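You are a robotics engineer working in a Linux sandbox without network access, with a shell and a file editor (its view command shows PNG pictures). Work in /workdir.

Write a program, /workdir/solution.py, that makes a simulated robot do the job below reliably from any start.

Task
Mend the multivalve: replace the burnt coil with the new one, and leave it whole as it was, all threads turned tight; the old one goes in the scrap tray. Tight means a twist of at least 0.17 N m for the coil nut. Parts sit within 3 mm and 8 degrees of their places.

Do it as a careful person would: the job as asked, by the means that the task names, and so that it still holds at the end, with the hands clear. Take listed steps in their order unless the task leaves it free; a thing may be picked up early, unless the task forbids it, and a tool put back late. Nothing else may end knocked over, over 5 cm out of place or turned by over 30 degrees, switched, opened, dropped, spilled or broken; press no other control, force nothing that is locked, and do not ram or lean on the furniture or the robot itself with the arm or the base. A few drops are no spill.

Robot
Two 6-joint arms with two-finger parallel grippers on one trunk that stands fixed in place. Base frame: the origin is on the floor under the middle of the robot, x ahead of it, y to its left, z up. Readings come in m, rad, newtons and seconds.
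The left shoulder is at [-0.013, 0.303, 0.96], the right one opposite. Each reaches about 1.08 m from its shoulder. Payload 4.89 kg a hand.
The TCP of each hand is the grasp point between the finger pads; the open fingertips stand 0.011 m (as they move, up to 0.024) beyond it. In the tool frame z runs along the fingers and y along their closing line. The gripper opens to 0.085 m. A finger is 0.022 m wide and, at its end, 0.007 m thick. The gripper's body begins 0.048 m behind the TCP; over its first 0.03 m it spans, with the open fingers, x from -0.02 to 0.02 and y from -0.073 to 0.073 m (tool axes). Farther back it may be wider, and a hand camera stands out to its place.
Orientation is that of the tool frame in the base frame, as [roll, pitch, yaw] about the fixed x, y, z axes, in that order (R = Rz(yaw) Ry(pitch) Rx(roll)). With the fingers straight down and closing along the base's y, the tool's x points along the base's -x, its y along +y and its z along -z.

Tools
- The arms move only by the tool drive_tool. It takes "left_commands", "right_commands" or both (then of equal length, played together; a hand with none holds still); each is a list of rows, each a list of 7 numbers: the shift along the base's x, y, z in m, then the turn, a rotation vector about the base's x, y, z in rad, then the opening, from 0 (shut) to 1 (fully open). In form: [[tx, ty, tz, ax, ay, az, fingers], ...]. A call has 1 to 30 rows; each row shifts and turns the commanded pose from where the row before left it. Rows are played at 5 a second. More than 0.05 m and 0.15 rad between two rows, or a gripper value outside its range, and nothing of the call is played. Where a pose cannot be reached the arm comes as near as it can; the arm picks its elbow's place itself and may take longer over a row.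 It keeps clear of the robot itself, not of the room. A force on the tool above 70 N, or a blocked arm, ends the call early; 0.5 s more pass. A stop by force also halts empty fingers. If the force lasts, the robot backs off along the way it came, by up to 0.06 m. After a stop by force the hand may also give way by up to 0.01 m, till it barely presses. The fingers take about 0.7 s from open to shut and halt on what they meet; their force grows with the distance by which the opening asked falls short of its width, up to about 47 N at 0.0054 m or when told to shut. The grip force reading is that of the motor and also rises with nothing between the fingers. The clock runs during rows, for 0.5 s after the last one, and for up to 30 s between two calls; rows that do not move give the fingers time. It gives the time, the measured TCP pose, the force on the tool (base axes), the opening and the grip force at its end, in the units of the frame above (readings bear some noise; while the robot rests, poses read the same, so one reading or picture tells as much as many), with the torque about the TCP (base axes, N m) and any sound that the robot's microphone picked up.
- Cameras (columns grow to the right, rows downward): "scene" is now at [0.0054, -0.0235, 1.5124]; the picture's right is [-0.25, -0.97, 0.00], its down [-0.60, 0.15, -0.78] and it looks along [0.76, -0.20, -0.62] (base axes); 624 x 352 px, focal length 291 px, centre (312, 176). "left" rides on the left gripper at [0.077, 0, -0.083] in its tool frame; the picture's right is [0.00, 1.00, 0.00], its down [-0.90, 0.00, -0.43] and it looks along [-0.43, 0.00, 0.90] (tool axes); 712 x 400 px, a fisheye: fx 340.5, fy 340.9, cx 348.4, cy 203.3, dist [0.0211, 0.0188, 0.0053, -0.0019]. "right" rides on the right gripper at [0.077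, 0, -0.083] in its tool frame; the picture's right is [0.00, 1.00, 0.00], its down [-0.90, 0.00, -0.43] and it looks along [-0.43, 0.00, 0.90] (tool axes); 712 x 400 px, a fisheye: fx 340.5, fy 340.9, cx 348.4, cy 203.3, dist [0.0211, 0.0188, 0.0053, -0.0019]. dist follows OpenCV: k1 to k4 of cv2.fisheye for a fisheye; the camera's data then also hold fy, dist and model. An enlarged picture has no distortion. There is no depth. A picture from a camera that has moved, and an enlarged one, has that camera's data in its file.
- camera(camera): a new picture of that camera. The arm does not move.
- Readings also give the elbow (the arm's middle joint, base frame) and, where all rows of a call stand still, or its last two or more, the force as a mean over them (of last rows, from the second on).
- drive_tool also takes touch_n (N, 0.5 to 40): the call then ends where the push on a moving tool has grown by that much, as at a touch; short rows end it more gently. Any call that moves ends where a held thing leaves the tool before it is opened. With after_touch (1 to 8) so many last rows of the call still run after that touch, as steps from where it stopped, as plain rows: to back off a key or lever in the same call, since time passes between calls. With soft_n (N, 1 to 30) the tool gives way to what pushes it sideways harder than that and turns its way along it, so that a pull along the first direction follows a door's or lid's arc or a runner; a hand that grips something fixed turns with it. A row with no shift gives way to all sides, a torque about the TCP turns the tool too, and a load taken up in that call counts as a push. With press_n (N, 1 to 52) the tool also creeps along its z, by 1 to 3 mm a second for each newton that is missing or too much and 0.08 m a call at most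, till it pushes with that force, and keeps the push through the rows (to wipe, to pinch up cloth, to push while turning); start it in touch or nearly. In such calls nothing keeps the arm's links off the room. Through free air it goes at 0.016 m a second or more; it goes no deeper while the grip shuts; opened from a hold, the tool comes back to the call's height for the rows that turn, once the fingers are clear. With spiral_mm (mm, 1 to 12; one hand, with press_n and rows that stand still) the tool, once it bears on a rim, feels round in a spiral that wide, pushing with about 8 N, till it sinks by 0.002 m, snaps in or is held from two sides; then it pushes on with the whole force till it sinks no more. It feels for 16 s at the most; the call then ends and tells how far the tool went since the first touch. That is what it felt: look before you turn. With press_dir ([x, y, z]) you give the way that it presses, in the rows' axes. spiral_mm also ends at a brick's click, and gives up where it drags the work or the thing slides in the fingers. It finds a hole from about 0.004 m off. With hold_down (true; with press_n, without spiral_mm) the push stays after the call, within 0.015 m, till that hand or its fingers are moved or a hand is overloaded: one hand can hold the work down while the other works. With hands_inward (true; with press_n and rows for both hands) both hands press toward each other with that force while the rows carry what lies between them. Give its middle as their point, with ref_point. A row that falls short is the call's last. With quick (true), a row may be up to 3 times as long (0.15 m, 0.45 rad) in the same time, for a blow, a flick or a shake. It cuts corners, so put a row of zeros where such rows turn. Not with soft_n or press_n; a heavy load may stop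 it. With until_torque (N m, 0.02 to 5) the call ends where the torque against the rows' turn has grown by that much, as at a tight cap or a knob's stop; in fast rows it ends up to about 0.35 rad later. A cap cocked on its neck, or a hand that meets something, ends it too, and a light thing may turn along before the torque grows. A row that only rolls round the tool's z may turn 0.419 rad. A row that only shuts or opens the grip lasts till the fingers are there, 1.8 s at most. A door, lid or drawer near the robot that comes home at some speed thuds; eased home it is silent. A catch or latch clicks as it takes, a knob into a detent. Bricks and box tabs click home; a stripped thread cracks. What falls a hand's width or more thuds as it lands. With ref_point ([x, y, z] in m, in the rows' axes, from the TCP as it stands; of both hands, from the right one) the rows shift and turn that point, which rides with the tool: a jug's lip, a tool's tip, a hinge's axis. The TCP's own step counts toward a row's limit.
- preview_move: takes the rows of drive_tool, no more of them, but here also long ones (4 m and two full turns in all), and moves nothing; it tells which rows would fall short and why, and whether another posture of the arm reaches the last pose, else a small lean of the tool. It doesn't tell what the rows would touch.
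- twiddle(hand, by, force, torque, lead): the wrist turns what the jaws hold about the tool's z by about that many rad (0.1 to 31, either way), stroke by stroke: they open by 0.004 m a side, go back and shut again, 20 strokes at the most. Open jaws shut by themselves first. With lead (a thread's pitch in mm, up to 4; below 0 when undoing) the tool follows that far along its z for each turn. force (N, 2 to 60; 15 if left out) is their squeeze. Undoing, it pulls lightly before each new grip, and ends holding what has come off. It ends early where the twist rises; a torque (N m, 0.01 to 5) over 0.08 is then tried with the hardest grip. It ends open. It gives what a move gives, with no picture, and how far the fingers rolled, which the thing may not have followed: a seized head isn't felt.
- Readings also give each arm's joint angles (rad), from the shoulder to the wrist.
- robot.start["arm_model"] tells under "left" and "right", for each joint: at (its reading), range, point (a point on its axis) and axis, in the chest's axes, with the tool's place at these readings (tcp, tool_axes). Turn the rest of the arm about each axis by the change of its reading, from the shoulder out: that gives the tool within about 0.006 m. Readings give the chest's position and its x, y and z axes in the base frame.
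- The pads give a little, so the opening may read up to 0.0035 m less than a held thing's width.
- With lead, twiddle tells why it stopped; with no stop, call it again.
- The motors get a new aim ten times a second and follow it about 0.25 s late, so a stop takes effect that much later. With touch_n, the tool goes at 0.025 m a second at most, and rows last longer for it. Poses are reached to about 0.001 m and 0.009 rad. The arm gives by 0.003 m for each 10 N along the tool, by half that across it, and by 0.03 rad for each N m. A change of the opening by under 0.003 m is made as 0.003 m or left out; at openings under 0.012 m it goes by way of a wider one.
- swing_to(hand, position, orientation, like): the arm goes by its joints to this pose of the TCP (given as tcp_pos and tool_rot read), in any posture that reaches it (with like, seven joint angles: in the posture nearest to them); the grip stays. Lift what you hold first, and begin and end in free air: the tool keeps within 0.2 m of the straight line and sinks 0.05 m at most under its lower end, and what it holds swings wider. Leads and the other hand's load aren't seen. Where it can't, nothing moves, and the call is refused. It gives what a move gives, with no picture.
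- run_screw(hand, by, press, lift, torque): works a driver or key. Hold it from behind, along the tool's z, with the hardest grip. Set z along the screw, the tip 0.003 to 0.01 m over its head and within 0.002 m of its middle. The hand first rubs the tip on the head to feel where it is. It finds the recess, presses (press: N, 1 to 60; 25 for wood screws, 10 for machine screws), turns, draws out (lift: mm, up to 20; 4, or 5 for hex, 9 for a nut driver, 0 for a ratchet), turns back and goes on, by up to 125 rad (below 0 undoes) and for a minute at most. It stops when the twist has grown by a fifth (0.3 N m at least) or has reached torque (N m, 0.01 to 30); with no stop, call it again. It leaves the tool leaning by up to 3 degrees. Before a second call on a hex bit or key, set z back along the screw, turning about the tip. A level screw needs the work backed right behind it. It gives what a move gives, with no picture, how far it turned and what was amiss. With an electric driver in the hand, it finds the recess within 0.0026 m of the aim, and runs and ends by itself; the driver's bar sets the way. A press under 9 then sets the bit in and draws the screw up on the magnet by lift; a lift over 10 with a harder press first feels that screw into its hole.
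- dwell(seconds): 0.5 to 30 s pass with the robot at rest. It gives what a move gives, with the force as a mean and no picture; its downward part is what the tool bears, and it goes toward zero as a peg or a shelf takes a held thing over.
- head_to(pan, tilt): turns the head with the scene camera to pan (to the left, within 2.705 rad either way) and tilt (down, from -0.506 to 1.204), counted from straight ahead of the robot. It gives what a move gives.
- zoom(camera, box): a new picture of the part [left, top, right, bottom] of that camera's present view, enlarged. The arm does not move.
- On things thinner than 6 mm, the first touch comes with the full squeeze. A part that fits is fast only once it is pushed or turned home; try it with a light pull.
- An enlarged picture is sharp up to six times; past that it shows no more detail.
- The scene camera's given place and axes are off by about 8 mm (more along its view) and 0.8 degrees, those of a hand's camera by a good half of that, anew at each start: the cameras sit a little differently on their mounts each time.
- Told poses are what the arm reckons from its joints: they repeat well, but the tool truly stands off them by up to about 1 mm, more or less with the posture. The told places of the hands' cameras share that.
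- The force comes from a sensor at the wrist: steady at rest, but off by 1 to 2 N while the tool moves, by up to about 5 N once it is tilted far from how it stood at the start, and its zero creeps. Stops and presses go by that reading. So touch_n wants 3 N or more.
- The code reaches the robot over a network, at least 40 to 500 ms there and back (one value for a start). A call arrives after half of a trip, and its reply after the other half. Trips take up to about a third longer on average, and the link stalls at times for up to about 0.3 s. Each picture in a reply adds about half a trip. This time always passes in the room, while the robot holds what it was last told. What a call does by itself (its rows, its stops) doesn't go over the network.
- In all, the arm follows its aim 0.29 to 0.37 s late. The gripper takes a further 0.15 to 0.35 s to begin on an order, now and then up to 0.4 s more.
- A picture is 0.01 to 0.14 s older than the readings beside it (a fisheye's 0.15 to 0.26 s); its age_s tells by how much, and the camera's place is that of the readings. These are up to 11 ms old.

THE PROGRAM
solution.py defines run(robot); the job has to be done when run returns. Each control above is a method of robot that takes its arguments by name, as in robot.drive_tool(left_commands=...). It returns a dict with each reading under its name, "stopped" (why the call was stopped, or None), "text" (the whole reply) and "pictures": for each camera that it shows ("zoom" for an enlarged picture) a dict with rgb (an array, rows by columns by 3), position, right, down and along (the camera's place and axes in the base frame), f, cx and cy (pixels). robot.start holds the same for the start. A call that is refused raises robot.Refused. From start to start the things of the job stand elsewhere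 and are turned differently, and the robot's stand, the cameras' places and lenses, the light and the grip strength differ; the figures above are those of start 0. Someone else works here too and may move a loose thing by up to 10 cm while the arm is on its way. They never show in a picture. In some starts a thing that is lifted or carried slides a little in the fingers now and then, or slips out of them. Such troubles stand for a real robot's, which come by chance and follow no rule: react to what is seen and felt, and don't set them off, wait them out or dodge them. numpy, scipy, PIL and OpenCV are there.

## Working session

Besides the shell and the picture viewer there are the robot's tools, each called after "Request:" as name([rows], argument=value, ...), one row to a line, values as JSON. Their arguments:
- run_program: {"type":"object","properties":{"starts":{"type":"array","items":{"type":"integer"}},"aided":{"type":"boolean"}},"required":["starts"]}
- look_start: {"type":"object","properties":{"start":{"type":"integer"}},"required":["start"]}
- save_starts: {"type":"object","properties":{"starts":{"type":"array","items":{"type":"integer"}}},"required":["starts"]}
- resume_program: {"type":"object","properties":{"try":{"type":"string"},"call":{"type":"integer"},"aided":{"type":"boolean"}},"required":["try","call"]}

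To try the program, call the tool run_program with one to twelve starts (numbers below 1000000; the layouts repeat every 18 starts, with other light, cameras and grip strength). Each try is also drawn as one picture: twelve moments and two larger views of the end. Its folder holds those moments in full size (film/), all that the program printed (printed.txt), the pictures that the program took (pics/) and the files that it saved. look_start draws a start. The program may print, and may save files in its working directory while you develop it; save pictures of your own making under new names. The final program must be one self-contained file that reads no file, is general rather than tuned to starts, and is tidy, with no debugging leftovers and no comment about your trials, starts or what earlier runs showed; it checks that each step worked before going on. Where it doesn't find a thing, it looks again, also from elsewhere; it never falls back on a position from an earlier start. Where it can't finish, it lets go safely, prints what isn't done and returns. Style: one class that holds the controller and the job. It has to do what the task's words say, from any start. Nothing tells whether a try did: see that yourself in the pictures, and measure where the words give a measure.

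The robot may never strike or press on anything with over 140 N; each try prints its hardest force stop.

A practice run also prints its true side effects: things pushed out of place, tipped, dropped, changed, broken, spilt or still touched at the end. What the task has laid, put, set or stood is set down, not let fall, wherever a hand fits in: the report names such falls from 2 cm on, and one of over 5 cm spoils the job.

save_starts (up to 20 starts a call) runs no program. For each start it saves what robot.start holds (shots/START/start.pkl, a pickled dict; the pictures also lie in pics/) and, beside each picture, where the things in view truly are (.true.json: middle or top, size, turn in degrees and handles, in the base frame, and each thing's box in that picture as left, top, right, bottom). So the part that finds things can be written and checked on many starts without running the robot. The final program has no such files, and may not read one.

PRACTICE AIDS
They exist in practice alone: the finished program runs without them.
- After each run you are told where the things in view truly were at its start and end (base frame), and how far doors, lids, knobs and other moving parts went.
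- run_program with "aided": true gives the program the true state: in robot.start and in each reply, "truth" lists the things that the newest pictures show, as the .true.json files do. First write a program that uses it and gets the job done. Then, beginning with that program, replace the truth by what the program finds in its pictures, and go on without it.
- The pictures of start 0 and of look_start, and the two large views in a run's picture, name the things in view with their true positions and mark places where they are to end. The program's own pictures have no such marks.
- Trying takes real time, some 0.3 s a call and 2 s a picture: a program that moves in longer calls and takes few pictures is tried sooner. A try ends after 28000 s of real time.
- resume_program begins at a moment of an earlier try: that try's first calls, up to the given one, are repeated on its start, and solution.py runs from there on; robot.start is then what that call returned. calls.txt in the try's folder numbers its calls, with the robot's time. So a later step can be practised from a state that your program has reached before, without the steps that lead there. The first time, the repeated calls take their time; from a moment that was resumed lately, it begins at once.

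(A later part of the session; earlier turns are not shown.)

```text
start 13: the program ran to its end; ended at 37 s after 37 calls; force stops 0; side effects: none; picture: runs/011_start13/film.png
truly, at the start (base frame, m): coil middle [0.927, -0.363, 0.767], turned -161.0 degrees; sealing collar middle [0.8, -0.299, 0.855], turned -87.0 degrees; coil nut middle [0.8, -0.299, 0.867], turned 54.0 degrees; housing lid middle [0.801, -0.316, 0.854], turned -87.0 degrees; burnt coil middle [0.8, -0.299, 0.835], turned -87.0 degrees; scrap top [0.88, -0.121, 0.756], turned -84.0 degrees; next turn key middle [0.719, 0.062, 0.779], slid to -0.0 (shut 0.0, open 0.003); back turn key middle [0.716, 0.108, 0.779], slid to -0.0 (shut 0.0, open 0.003)
truly, at the end (base frame, m): coil middle [0.927, -0.363, 0.767], turned -161.0 degrees; sealing collar middle [0.8, -0.299, 0.855], turned -87.0 degrees; coil nut middle [0.8, -0.299, 0.867], turned 54.0 degrees; housing lid middle [0.801, -0.316, 0.854], turned -87.0 degrees; burnt coil middle [0.8, -0.299, 0.835], turned -87.0 degrees; scrap top [0.88, -0.121, 0.756], turned -84.0 degrees; multivalve middle [0.801, -0.316, 0.809], turned -87.0 degrees; leaflet middle [1.186, -0.284, 0.885], turned -79.0 degrees; scrap tray middle [0.88, -0.121, 0.765], turned -84.0 degrees; duster middle [0.711, -0.146, 0.764], its own corners [[0.75, -0.092, 0.755], [0.74, -0.09, 0.761], [0.727, -0.076, 0.761], [0.748, -0.09, 0.773]], 29% lying open; delivery note middle [1.126, -0.653, 0.985], its own corners [[1.191, -0.571, 0.984], [1.044, -0.587, 0.985], [1.06, -0.734, 0.984], [1.207, -0.718, 0.984]], 100% lying open; quotation sheet middle [0.905, -0.731, 0.984], its own corners [[0.984, -0.567, 0.984], [0.777, -0.601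, 0.984], [0.825, -0.894, 0.984], [1.032, -0.86, 0.984]], 100% lying open; pen middle [0.898, -0.809, 0.989], turned -142.0 degrees
truly, parts that move: next turn key slides from 0 (shut) to 3 (open) mm: -0 at the start, -0 to -0 on the way, -0 at the end; back turn key slides from 0 (shut) to 3 (open) mm: -0 at the start, -0 to -0 on the way, -0 at the end
idle t=2.8 [0.3798, 0.4205, 1.2] [-3.136, 0.002, -3.141] F [-0.7, 0.5, 0.2] M [-0.06, -0.1, -0.01] w 0.0851 gf 0.1 stop None cmd-meas [ 0.2 -0.5  0. ]
view0 t=5.7 [0.6312, -0.2591, 1.0641] [3.14, 0.0, -3.004] F [-0.1, 0.4, -0.6] M [-0.06, -0.02, -0.01] w 0.0851 gf 0.1 stop None cmd-meas [ 0.2  0.1 -0.1]
view1 t=9.0 [0.6855, -0.4334, 1.064] [3.14, 0.0, -3.004] F [0.1, 0.5, -0.7] M [-0.06, 0.01, -0.01] w 0.0851 gf 0.1 stop None cmd-meas [0.7 0.3 0. ]
view2 t=12.5 [0.7791, -0.3797, 0.9843] [-3.138, 0.0, 2.482] F [-0.4, 0.7, -0.7] M [-0.1, -0.07, 0.0] w 0.0851 gf 0.1 stop None cmd-meas [ 0.5  0.1 -0.3]
view3 t=16.1 [0.8009, -0.3164, 0.9446] [3.142, 0.002, 1.583] F [-0.1, 0.6, -0.2] M [-0.09, -0.03, 0.0] w 0.0851 gf 0.1 stop None cmd-meas [ 0.1  0.4 -0.6]
view4 t=21.0 [0.801, -0.3164, 0.9446] [3.14, 0.002, -3.007] F [-0.5, 0.4, -0.4] M [-0.06, -0.08, -0.01] w 0.0851 gf 0.0 stop None cmd-meas [-0.   0.4 -0.6]
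view5 t=25.9 [0.801, -0.3165, 0.9446] [3.138, 0.004, -1.304] F [-0.2, 0.7, -1.1] M [-0.1, -0.03, 0.0] w 0.0851 gf 0.1 stop None cmd-meas [-0.   0.5 -0.6]
view6 t=28.6 [0.8011, -0.3164, 0.9938] [3.138, 0.004, -1.304] F [-0.3, 0.4, -0.8] M [-0.06, -0.05, -0.01] w 0.0851 gf 0.1 stop None cmd-meas [-0.1  0.4  0.2]
view7 t=33.4 [0.7628, -0.2616, 0.9755] [-3.142, 0.002, -3.002] F [-0.4, 0.4, 0.3] M [-0.05, -0.07, 0.0] w 0.0851 gf 0.0 stop None cmd-meas [ 0.2  0.8 -1.5]
coil t=36.5 [0.9079, -0.365, 0.9547] [-3.14, 0.003, -3.077] F [0.7, 0.4, -0.9] M [-0.05, 0.09, -0.01] w 0.0851 gf 0.1 stop None cmd-meas [ 0.3  0.8 -0.7]

start 14: the program ran to its end; ended at 35 s after 37 calls; force stops 0; side effects: none; picture: runs/011_start14/film.png
truly, at the start (base frame, m): coil middle [0.913, 0.142, 0.784], turned -142.0 degrees; sealing collar middle [0.865, 0.309, 0.871], turned -40.0 degrees; coil nut middle [0.865, 0.309, 0.882], turned -40.0 degrees; housing lid middle [0.878, 0.298, 0.871], turned -40.0 degrees; burnt coil middle [0.865, 0.309, 0.852], turned -40.0 degrees; scrap top [0.789, 0.488, 0.773], turned -37.0 degrees; back turn key middle [0.51, 0.525, 0.796], slid to -0.0 (shut 0.0, open 0.003); next turn key middle [0.546, 0.496, 0.796], slid to -0.0 (shut 0.0, open 0.003); turn call box middle [0.532, 0.507, 0.781], turned -40.0 degrees; bulb kit box middle [0.646, 0.66, 0.814], turned 54.0 degrees; coin middle [0.391, 0.614, 0.774], turned -130.0 degrees; coin middle [0.402, 0.641, 0.774], turned -130.0 degrees; oil filter box middle [0.539, 0.735, 0.819], turned -46.0 degrees; coin middle [0.362, 0.616, 0.774], turned -130.0 degrees; coin dish middle [0.378, 0.635, 0.778], turned -130.0 degrees; duster middle [0.692, 0.348, 0.781], its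 own corners [[0.68, 0.413, 0.772], [0.671, 0.408, 0.777], [0.652, 0.408, 0.778], [0.677, 0.413, 0.79]], 29% lying open
truly, at the end (base frame, m): coil middle [0.913, 0.142, 0.784], turned -142.0 degrees; sealing collar middle [0.865, 0.309, 0.871], turned -40.0 degrees; coil nut middle [0.865, 0.309, 0.882], turned -40.0 degrees; housing lid middle [0.878, 0.298, 0.871], turned -40.0 degrees; burnt coil middle [0.865, 0.309, 0.852], turned -40.0 degrees; scrap top [0.789, 0.488, 0.773], turned -37.0 degrees; multivalve middle [0.878, 0.298, 0.826], turned -40.0 degrees; duster middle [0.692, 0.348, 0.781], its own corners [[0.68, 0.413, 0.772], [0.671, 0.408, 0.777], [0.652, 0.408, 0.778], [0.677, 0.413, 0.79]], 29% lying open; quotation sheet middle [1.252, 0.091, 1.001], its own corners [[1.187, 0.261, 1.001], [1.07, 0.086, 1.001], [1.317, -0.079, 1.001], [1.434, 0.096, 1.001]], 100% lying open; scrap tray middle [0.789, 0.488, 0.781], turned -37.0 degrees
truly, parts that move: back turn key slides from 0 (shut) to 3 (open) mm: -0 at the start, -0 to -0 on the way, -0 at the end; next turn key slides from 0 (shut) to 3 (open) mm: -0 at the start, -0 to -0 on the way, -0 at the end; till cash key slides from 0 (shut) to 3 (open) mm: -0 at the start, -0 to -0 on the way, -0 at the end
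idle t=2.5 [0.3791, -0.4194, 1.2008] [3.136, 0.002, 3.141] F [-0.1, 0.1, 0.3] M [0.0, -0.01, 0.0] w 0.0853 gf 0.1 stop None cmd-meas [ 0.9 -0.6 -0.8]
view0 t=7.1 [0.7312, 0.4005, 1.0809] [-3.14, -0.004, 2.997] F [-0.5, 0.0, 0.3] M [0.01, -0.04, 0.0] w 0.0853 gf 0.1 stop None cmd-meas [0.4 0.2 0.1]
view1 t=9.9 [0.7345, 0.2184, 1.0812] [-3.14, -0.003, 2.997] F [-1.0, -0.3, 0.2] M [0.06, -0.12, -0.02] w 0.0853 gf 0.1 stop None cmd-meas [ 0.2 -0.1 -0.2]
view2 t=12.9 [0.8395, 0.2427, 1.0007] [3.138, -0.002, 2.192] F [-1.4, -0.4, 0.0] M [0.05, -0.17, 0.0] w 0.0853 gf 0.1 stop None cmd-meas [-0.   0.4  0.3]
view3 t=16.1 [0.8779, 0.297, 0.9612] [-3.14, -0.002, 1.297] F [-0.7, -0.3, 0.7] M [0.05, -0.08, 0.01] w 0.0853 gf 0.0 stop None cmd-meas [ 0.1  1.  -0.2]
view4 t=20.5 [0.8779, 0.297, 0.9611] [-3.14, -0.002, 2.991] F [-1.3, 0.1, 0.3] M [-0.01, -0.18, 0.01] w 0.0853 gf 0.0 stop None cmd-meas [ 0.1  1.  -0.1]
view5 t=25.0 [0.8779, 0.297, 0.9611] [-3.141, -0.002, -1.59] F [-0.8, -0.5, 0.5] M [0.09, -0.1, -0.03] w 0.0853 gf 0.0 stop None cmd-meas [ 0.1  1.  -0.1]
view6 t=27.2 [0.8777, 0.2978, 1.0109] [-3.141, -0.002, -1.59] F [-0.7, 0.3, -0.4] M [-0.01, -0.08, -0.03] w 0.0853 gf 0.0 stop None cmd-meas [0.3 0.2 0.1]
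view7 t=31.6 [0.857, 0.3611, 0.9915] [-3.138, -0.002, 2.992] F [-0.3, -0.8, 1.0] M [0.12, -0.04, 0.0] w 0.0853 gf 0.2 stop None cmd-meas [ 0.2  0.7 -0.5]
coil t=34.5 [0.8675, 0.156, 0.9717] [-3.138, 0.0, 2.824] F [-0.9, 0.1, 0.5] M [-0.01, -0.1, -0.01] w 0.0853 gf 0.1 stop None cmd-meas [ 0.7  0.6 -0.7]

start 17: the program ran to its end; ended at 36 s after 37 calls; force stops 0; side effects: none; picture: runs/011_start17/film.png
truly, at the start (base frame, m): coil middle [0.656, 0.215, 0.783], turned 178.0 degrees; sealing collar middle [0.708, 0.347, 0.87], turned -52.0 degrees; coil nut middle [0.708, 0.347, 0.881], turned -52.0 degrees; housing lid middle [0.719, 0.334, 0.87], turned -52.0 degrees; burnt coil middle [0.708, 0.347, 0.851], turned -52.0 degrees; scrap top [0.671, 0.539, 0.772], turned -49.0 degrees; next turn key middle [0.435, 0.596, 0.795], slid to -0.0 (shut 0.0, open 0.003); back turn key middle [0.406, 0.632, 0.795], slid to -0.0 (shut 0.0, open 0.003); turn call box middle [0.423, 0.61, 0.78], turned -52.0 degrees; duster middle [0.548, 0.422, 0.779], its own corners [[0.549, 0.488, 0.771], [0.539, 0.484, 0.776], [0.521, 0.488, 0.777], [0.546, 0.489, 0.789]], 29% lying open
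truly, at the end (base frame, m): coil middle [0.656, 0.215, 0.783], turned 178.0 degrees; sealing collar middle [0.708, 0.347, 0.87], turned -52.0 degrees; coil nut middle [0.708, 0.347, 0.881], turned -52.0 degrees; housing lid middle [0.719, 0.334, 0.87], turned -52.0 degrees; burnt coil middle [0.708, 0.347, 0.851], turned -52.0 degrees; scrap top [0.671, 0.539, 0.772], turned -49.0 degrees; multivalve middle [0.719, 0.334, 0.825], turned -52.0 degrees; duster middle [0.548, 0.422, 0.779], its own corners [[0.549, 0.488, 0.771], [0.539, 0.484, 0.776], [0.521, 0.488, 0.777], [0.546, 0.489, 0.789]], 29% lying open; scrap tray middle [0.671, 0.539, 0.78], turned -49.0 degrees; quotation sheet middle [1.043, 0.055, 1.0], its own corners [[1.014, 0.234, 1.0], [0.864, 0.087, 1.0], [1.072, -0.125, 1.0], [1.221, 0.022, 1.0]], 100% lying open
truly, parts that move: next turn key slides from 0 (shut) to 3 (open) mm: -0 at the start, -0 to -0 on the way, -0 at the end; back turn key slides from 0 (shut) to 3 (open) mm: -0 at the start, -0 to -0 on the way, -0 at the end; till cash key slides from 0 (shut) to 3 (open) mm: -0 at the start, -0 to -0 on the way, -0 at the end
idle t=3.0 [0.3795, -0.4194, 1.1998] [3.14, 0.0, 3.142] F [0.2, 0.8, 0.4] M [-0.12, 0.03, -0.01] w 0.085 gf 0.0 stop None cmd-meas [ 0.5 -0.6  0.2]
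view0 t=5.8 [0.5707, 0.4345, 1.0794] [-3.142, -0.002, 3.009] F [0.0, -0.1, 0.1] M [0.0, 0.0, 0.01] w 0.085 gf 0.1 stop None cmd-meas [-0.  -0.5  0.6]
view1 t=8.9 [0.5772, 0.2516, 1.0797] [-3.14, 0.0, 3.009] F [-0.1, -0.1, 0.7] M [0.0, 0.0, 0.01] w 0.085 gf 0.1 stop None cmd-meas [-0.   0.1  0.3]
view2 t=12.0 [0.6818, 0.2783, 1.0] [3.14, -0.002, 2.213] F [0.5, 0.0, 0.1] M [-0.03, 0.07, 0.02] w 0.085 gf 0.0 stop None cmd-meas [-0.3  0.1 -0. ]
view3 t=15.3 [0.72, 0.3338, 0.9599] [-3.14, -0.004, 1.312] F [0.0, 0.0, 0.8] M [-0.01, 0.01, 0.02] w 0.085 gf 0.1 stop None cmd-meas [-1.   0.2  0.1]
view4 t=19.8 [0.7201, 0.3339, 0.9603] [3.14, -0.002, 3.013] F [-0.4, 0.1, 0.3] M [-0.02, -0.08, 0.0] w 0.085 gf 0.0 stop None cmd-meas [-1.1  0.1 -0.3]
view5 t=24.3 [0.7202, 0.334, 0.9605] [3.14, -0.002, -1.573] F [0.0, -0.2, 0.0] M [0.02, -0.01, -0.01] w 0.085 gf 0.1 stop None cmd-meas [-1.2 -0.  -0.5]
view6 t=26.6 [0.7197, 0.3338, 1.01] [3.14, -0.002, -1.573] F [0.7, -0.3, 0.0] M [0.05, 0.1, 0.0] w 0.085 gf 0.1 stop None cmd-meas [-0.7  0.2  0. ]
view7 t=31.1 [0.6976, 0.3975, 0.9912] [-3.138, -0.002, 3.014] F [-0.4, -0.2, 0.3] M [0.03, -0.06, 0.0] w 0.085 gf 0.1 stop None cmd-meas [-0.6 -0.1 -1.2]
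coil t=35.6 [0.6568, 0.215, 0.9707] [3.14, 0.003, 2.81] F [0.0, 0.1, 0.0] M [-0.02, 0.0, 0.0] w 0.085 gf 0.1 stop None cmd-meas [-0.8  0.  -0.7]
```

```bash
cd /workdir; ls runs
```

```text
002_start0
003_start1
004_start1
005_start1
006_start1
007_start1
008_start1
009_start1
010_start1
011_start0
011_start1
011_start11
011_start13
011_start14
011_start17
011_start2
011_start3
011_start4
011_start5
011_start6
011_start9
```

```bash
cd /workdir; ls; ls dev runs; cat dev/base.py; cat dev/e9.py; ls runs/011_start0 runs/011_start0/pics
```

```text
dev
pics
runs
shots
solution.py
start0
dev:
a.png
b.png
base.py
e1.py
e2.py
e3.py
e4.py
e5.py
e6.py
e7.py
e8.py
e9.py
mont.py
truth.py

runs:
002_start0
003_start1
004_start1
005_start1
006_start1
007_start1
008_start1
009_start1
010_start1
011_start0
011_start1
011_start11
011_start13
011_start14
011_start17
011_start2
011_start3
011_start4
011_start5
011_start6
011_start9
import numpy as np, cv2, pickle
from scipy.spatial.transform import Rotation as Rot

def down(yaw):
    return Rot.from_euler('z', yaw).as_matrix() @ np.diag([-1., 1., -1.])

class B:
    def __init__(s, robot, hand):
        s.r = robot; s.h = hand; s.last = robot.start; s.g = None; s.n=0; s.sync()
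    def sync(s): s.cp=s.pos(); s.cR=s.rot()
    def pos(s): return np.array(s.last[s.h+'_tcp_pos'])
    def rot(s): return Rot.from_euler('xyz', s.last[s.h+'_tool_rot']).as_matrix()
    def width(s): return s.last[s.h+'_grip_width']
    def show(s, tag=''):
        L=s.last; h=s.h
        print(tag, 't=%.1f'%L['time'], L[h+'_tcp_pos'], L[h+'_tool_rot'], 'F', L[h+'_contact_force'], 'M', L[h+'_moment'], 'w', L[h+'_grip_width'], 'gf', L[h+'_grasp_force'], 'stop', L['stopped'], 'cmd-meas', np.round((s.cp-s.pos())*1000,1))
    def extra(s):
        keep=[l for l in s.last['text'].split('\n') if not l.startswith(('left_','right_','chest','head','time','left joints','right joints'))]
        if keep: print('   >>', keep)
    def drive(s, rows, **k):
        s.last = s.r.drive_tool(**{s.h+'_commands':[[float(v) for v in r] for r in rows]}, **k)
        for r in rows:
            s.cp=s.cp+np.array(r[:3]); s.cR=Rot.from_rotvec(r[3:6]).as_matrix()@s.cR
        if s.last['stopped']: s.sync()
        return s.last
    def go(s, p=None, R=None, g=None, step=0.03, **k):
        if g is not None: s.g=g
        d = np.zeros(3) if p is None else np.array(p)-s.cp
        w = np.zeros(3) if R is None else Rot.from_matrix(R@s.cR.T).as_rotvec()
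        n = max(1,int(np.ceil(max(np.linalg.norm(d)/step, np.linalg.norm(w)/0.14))))
        rows=[[*(d/n),*(w/n),s.g]]*n
        for i in range(0,n,30):
            s.drive(rows[i:i+30],**k)
            if s.last['stopped']: break
        return s.last
    def grip(s,g,n=1):
        s.g=g; return s.drive([[0]*6+[g]]*n)
    def tw(s,**k):
        s.last=s.r.twiddle(hand=s.h,**k); s.sync(); s.g=s.width()/0.085; s.show('twiddle'); s.extra(); print({k:v for k,v in s.last.items() if not k.startswith(('left','right','chest','head','text','truth'))})
    def truth(s,*names):
        r=s.r.camera(camera=s.h); s.pic=r['pictures'][s.h]
        for t in r.get('truth',[]):
            if t['name'] in names: print('     T',t['name'],t['centre'],t['yaw'],t['tilt'],t['size'],t['foot_top_z'])
    def save(s,name,r,cam):
        p=dict(r['pictures'][cam]); p['tcp']=s.pos(); p['R']=s.rot(); p['truth']=r.get('truth'); p['width']=s.width()
        pickle.dump(p,open(name+'.pkl','wb'))
        return p
    def cam(s,name=None):
        r=s.r.camera(camera=s.h); s.pic=r['pictures'][s.h]
        if name: s.save(name,r,s.h)
        return s.pic
    def zoom_at(s,X,half,name=None):
        u,v=project(s.pic,np.array([X]))[0]
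        u=np.clip(u,half,712-half); v=np.clip(v,half,400-half)
        r=s.r.zoom(camera=s.h,box=[int(u-half),int(v-half),int(u+half),int(v+half)])
        if name: s.save(name,r,'zoom')
        return r['pictures']['zoom']

def project(c,X):
    d=np.asarray(X)-c['position']; x=d@c['right']; y=d@c['down']; z=d@c['along']
    if c.get('model')=='fisheye':
        r=np.hypot(x,y)+1e-12; t=np.arctan2(r,z); k=c['dist']
        td=t*(1+k[0]*t**2+k[1]*t**4+k[2]*t**6+k[3]*t**8)
        return np.stack([c['cx']+c['f']*td*x/r,c['cy']+c['fy']*td*y/r],-1)
    return np.stack([c['cx']+c['f']*x/z,c['cy']+c['f']*y/z],-1)
def run(robot):
    T={t['name']:t for t in robot.start['truth']}
    lid=np.array(T['housing lid']['centre']); h='left' if lid[1]>0 else 'right'; b=B(robot,h); b.g=1
    o=B(robot,'right' if h=='left' else 'left'); o.g=1
    sg=1 if h=='left' else -1
    o.go([0.38,-0.42*sg,1.2],step=0.045); o.show('idle'); b.last=o.last
    K=lid+[0,0,0.04]
    u=K-[0.06,0.42*sg,0]; u[2]=0; u/=np.linalg.norm(u); v=np.array([-u[1],u[0],0]); psi=np.arctan2(u[1],u[0])
    up=np.array([0,0,1.])
    views=[(K-0.16*u+0.17*up+0.08*v,0,1),(K-0.13*u+0.17*up-0.10*v,0,1),(K-0.03*u+0.09*up-0.06*v,-0.8,1),(K+0.05*up,-1.7,1),(K+0.05*up,0,0),(K+0.05*up,1.7,1),(K+0.10*up,1.7,0),(K-0.03*u+0.08*up+0.06*v,0,1)]
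    mount=None
    for i,(p,a,wide) in enumerate(views):
        b.go(p,down(psi+a),step=0.045); b.grip(1,1); b.show('view%d'%i)
        b.cam('w%d'%i)
        d=np.linalg.norm(K-b.pic['position'])
        b.zoom_at(K-[0,0,0.008],max(60,int(340*0.035/d)),'z%d'%i)
    C=np.array(T['coil']['centre'])
    w=C-[0.06,0.42*sg,0]; w[2]=0; dd=np.linalg.norm(w); w/=dd
    p=C-max(0,dd-0.85)*w; p[2]=lid[2]+0.1
    b.go(p,down(np.arctan2(w[1],w[0])),step=0.045); b.grip(1,1); b.show('coil')
    b.cam('w8'); b.zoom_at(C,60,'z8')
runs/011_start0:
calls.txt
film
film.png
pics
printed.txt
solution.py
w0.pkl
w1.pkl
w2.pkl
w3.pkl
w4.pkl
w5.pkl
w6.pkl
w7.pkl
w8.pkl
z0.pkl
z1.pkl
z2.pkl
z3.pkl
z4.pkl
z5.pkl
z6.pkl
z7.pkl
z8.pkl

runs/011_start0/pics:
000_left.json
000_left.png
000_right.json
000_right.png
000_scene.json
000_scene.png
005_right.json
005_right.png
006_zoom.json
006_zoom.png
009_right.json
009_right.png
010_zoom.json
010_zoom.png
014_right.json
014_right.png
015_zoom.json
015_zoom.png
018_right.json
018_right.png
019_zoom.json
019_zoom.png
023_right.json
023_right.png
024_zoom.json
024_zoom.png
028_right.json
028_right.png
029_zoom.json
029_zoom.png
032_right.json
032_right.png
033_zoom.json
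033_zoom.png
037_right.json
037_right.png
038_zoom.json
038_zoom.png
041_right.json
041_right.png
042_zoom.json
042_zoom.png
```

```bash
cd /workdir; cat dev/mont.py; cat dev/truth.py; python3 - <<'E'
import pickle,cv2,numpy as np
rows=[]
for s in [0,2,4,9]:
    r=[]
    for i in [0,1,8]:
        p=pickle.load(open(f'runs/011_start{s}/w{i}.pkl','rb'))
        r.append(p['rgb'][:,:,::-1])
    rows.append(np.hstack(r))
cv2.imwrite('dev/a.png',np.vstack(rows))
E
```

```text
import sys
from PIL import Image, ImageDraw
def mont(files, out, cols=3, scale=1.0, labels=None):
    ims=[Image.open(f).convert('RGB') if isinstance(f,str) else f for f in files]
    ims=[i.resize((int(i.width*scale),int(i.height*scale)),Image.LANCZOS) for i in ims]
    w=max(i.width for i in ims); h=max(i.height for i in ims)
    rows=(len(ims)+cols-1)//cols
    M=Image.new('RGB',(w*cols,h*rows))
    for k,i in enumerate(ims):
        M.paste(i,((k%cols)*w,(k//cols)*h))
        lab=labels[k] if labels else (files[k][-34:] if isinstance(files[k],str) else str(k))
        d=ImageDraw.Draw(M); d.rectangle([(k%cols)*w,(k//cols)*h,(k%cols)*w+6*len(lab)+4,(k//cols)*h+12],fill=(0,0,0)); d.text(((k%cols)*w+2,(k//cols)*h),lab,fill=(255,255,0))
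    M.save(out)
if __name__=='__main__':
    mont(sys.argv[4:],sys.argv[1],int(sys.argv[2]),float(sys.argv[3]))
import json, pickle
def start(i): return pickle.load(open(f'/workdir/shots/{i}/start.pkl','rb'))
def truth(i):
    seen={}
    for c in ['scene','right','left']:
        d=json.load(open(f'/workdir/shots/{i}/pics/000_{c}.true.json'))
        for t in d['things']: seen[t['name']]=t
    return seen
```

View /workdir/dev/a.png

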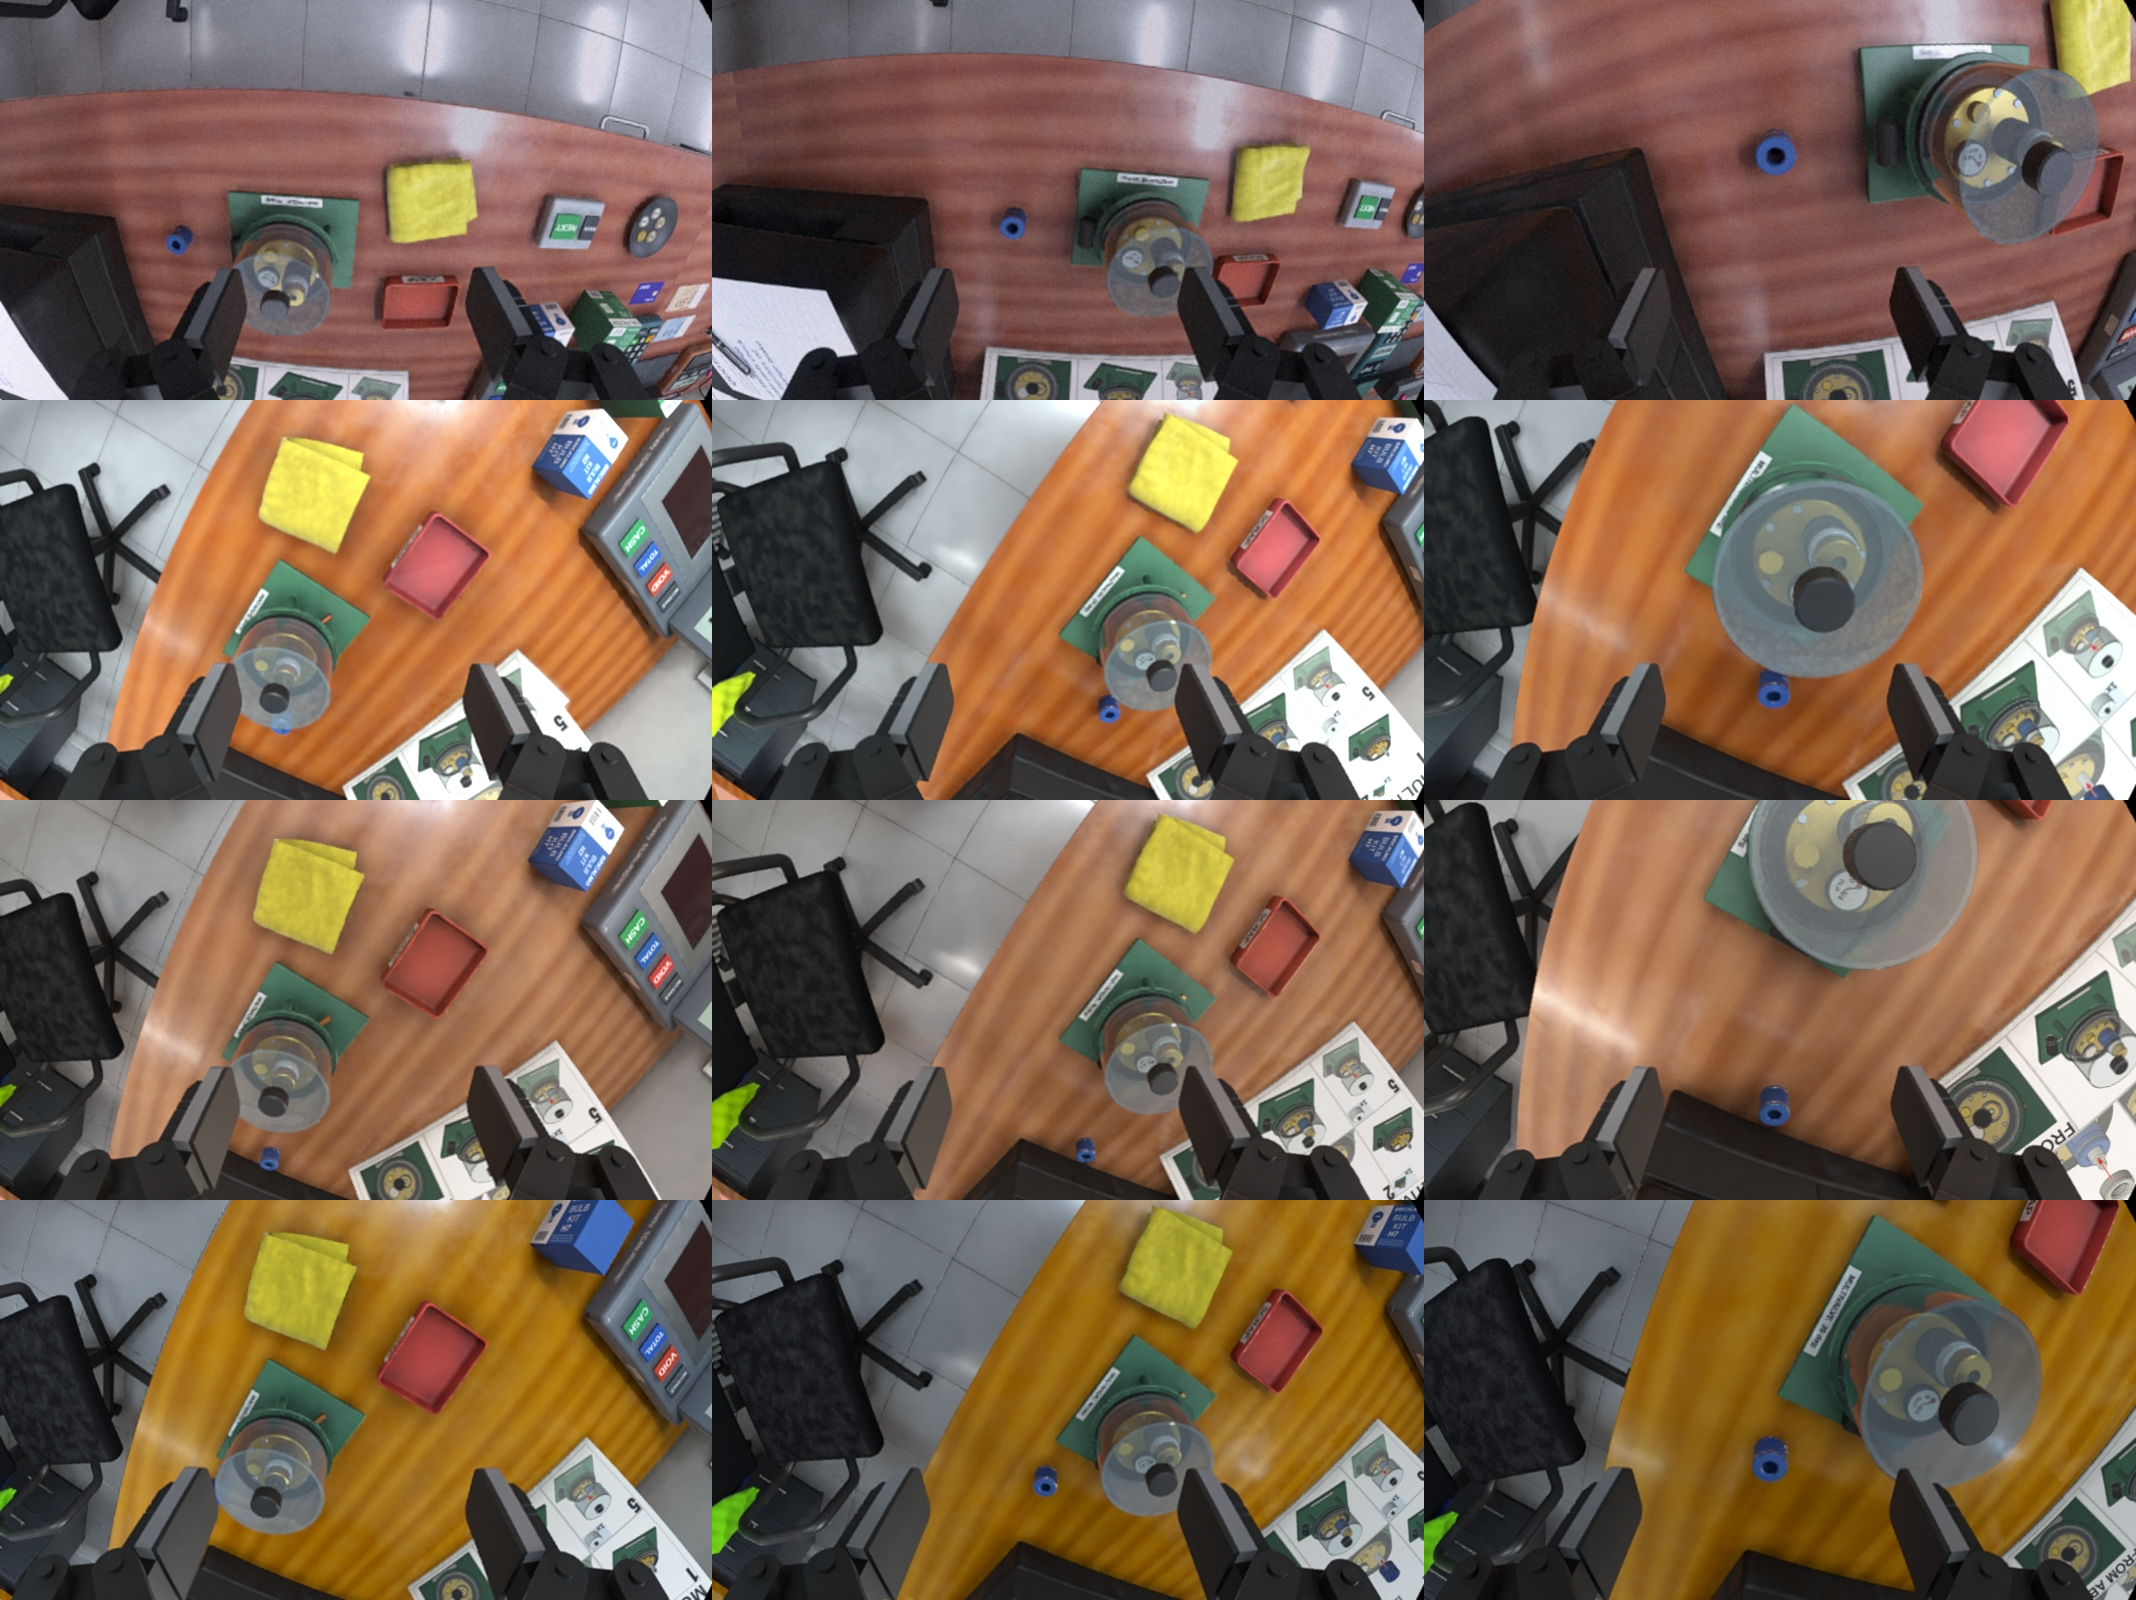

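```bash
cd /workdir; python3 - <<'E'
import pickle,cv2,numpy as np
rows=[]
for s in [0,2,4,9,13]:
    r=[]
    for i in range(9):
        p=pickle.load(open(f'runs/011_start{s}/z{i}.pkl','rb'))
        r.append(cv2.resize(p['rgb'][:,:,::-1],(236,236),interpolation=cv2.INTER_AREA))
    rows.append(np.hstack(r))
cv2.imwrite('dev/a.png',np.vstack(rows))
p=pickle.load(open(f'runs/011_start0/z4.pkl','rb'))
print({k:v for k,v in p.items() if k not in('rgb','truth')})
p=pickle.load(open(f'runs/011_start0/w4.pkl','rb'))
print({k:v for k,v in p.items() if k not in('rgb','truth')})
for t in p['truth']: print(t)
E
```

```text
{'position': array([ 0.7343, -0.3307,  1.037 ]), 'right': array([-0.1271,  0.9919, -0.0025]), 'down': array([0.8953, 0.1158, 0.4302]), 'along': array([ 0.427 ,  0.0525, -0.9027]), 'f': 1512.0, 'cx': 362.6, 'cy': 276.8, 'age_s': 0.213, 'tcp': array([ 0.8105, -0.322 ,  0.9546]), 'R': array([[-0.99186911, -0.12724973, -0.00178108],
       [-0.12724648,  0.99186943, -0.0018342 ],
       [ 0.002     , -0.00159265, -0.99999673]]), 'width': 0.0852}
{'position': array([ 0.7343, -0.3307,  1.037 ]), 'right': array([-0.1271,  0.9919, -0.0025]), 'down': array([0.8953, 0.1158, 0.4302]), 'along': array([ 0.427 ,  0.0525, -0.9027]), 'f': 340.5, 'cx': 348.4, 'cy': 203.3, 'fy': 340.9, 'dist': array([ 0.0211,  0.0188,  0.0053, -0.0019]), 'model': 'fisheye', 'age_s': 0.233, 'tcp': array([ 0.8105, -0.322 ,  0.9546]), 'R': array([[-0.99186911, -0.12724973, -0.00178108],
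       [-0.12724648,  0.99186943, -0.0018342 ],
       [ 0.002     , -0.00159265, -0.99999673]]), 'width': 0.0852}
{'name': 'coil', 'centre': [0.827, -0.485, 0.777], 'size': [0.032, 0.03, 0.03], 'yaw': -51.0, 'tilt': 0, 'foot_top_z': [0.762, 0.792]}
{'name': 'sealing collar', 'centre': [0.809, -0.305, 0.865], 'size': [0.029, 0.028, 0.009], 'yaw': -87.0, 'tilt': 0, 'foot_top_z': [0.86, 0.869]}
{'name': 'coil nut', 'centre': [0.809, -0.305, 0.875], 'size': [0.025, 0.025, 0.012], 'yaw': -87.0, 'tilt': 0, 'foot_top_z': [0.869, 0.881]}
{'name': 'housing lid', 'centre': [0.81, -0.322, 0.864], 'size': [0.116, 0.116, 0.08], 'yaw': -87.0, 'tilt': 0, 'foot_top_z': [0.824, 0.904]}
{'name': 'burnt coil', 'centre': [0.809, -0.305, 0.845], 'size': [0.032, 0.03, 0.03], 'yaw': -87.0, 'tilt': 0, 'foot_top_z': [0.83, 0.86]}
{'name': 'scrap', 'top': [0.89, -0.127, 0.766], 'size': [0.104, 0.084], 'yaw': -84.0}
{'name': 'multivalve', 'centre': [0.81, -0.322, 0.819], 'size': [0.17, 0.14, 0.114], 'yaw': -87.0, 'tilt': 0, 'foot_top_z': [0.762, 0.876]}
{'name': 'duster', 'centre': [0.721, -0.152, 0.774], 'corners': [[0.687, -0.209, 0.766], [0.784, -0.189, 0.774], [0.737, -0.082, 0.772], [0.66, -0.119, 0.786]], 'top_z': 0.795, 'own_corners': [[0.76, -0.098, 0.765], [0.75, -0.095, 0.771], [0.737, -0.082, 0.772], [0.758, -0.096, 0.783]], 'lies_open': 0.29}
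{'name': 'scrap tray', 'centre': [0.89, -0.127, 0.775], 'size': [0.11, 0.09, 0.025], 'yaw': -84.0, 'tilt': 0, 'foot_top_z': [0.762, 0.787]}
{'name': 'leaflet', 'centre': [1.172, -0.306, 0.895], 'size': [0.42, 0.193, 0.265], 'yaw': -88.0, 'tilt': 0, 'foot_top_z': [0.762, 1.028]}
{'name': 'next turn key', 'centre': [0.729, 0.056, 0.789], 'handles': [[0.729, 0.056, 0.792]], 'moves': 'slides', 'axis': [0.0, 0.0, -1.0], 'now': -0.0, 'shut_open': [0.0, 0.003]}
{'name': 'quotation sheet', 'centre': [0.914, -0.737, 0.995], 'corners': [[0.834, -0.9, 0.995], [1.042, -0.866, 0.995], [0.994, -0.573, 0.994], [0.786, -0.607, 0.995]], 'top_z': 0.995, 'own_corners': [[0.994, -0.573, 0.994], [0.786, -0.607, 0.995], [0.834, -0.9, 0.995], [1.042, -0.866, 0.995]], 'lies_open': 1.0}
{'name': 'turn call box', 'centre': [0.728, 0.074, 0.774], 'size': [0.1, 0.08, 0.024], 'yaw': -87.0, 'tilt': 0, 'foot_top_z': [0.762, 0.786]}
```

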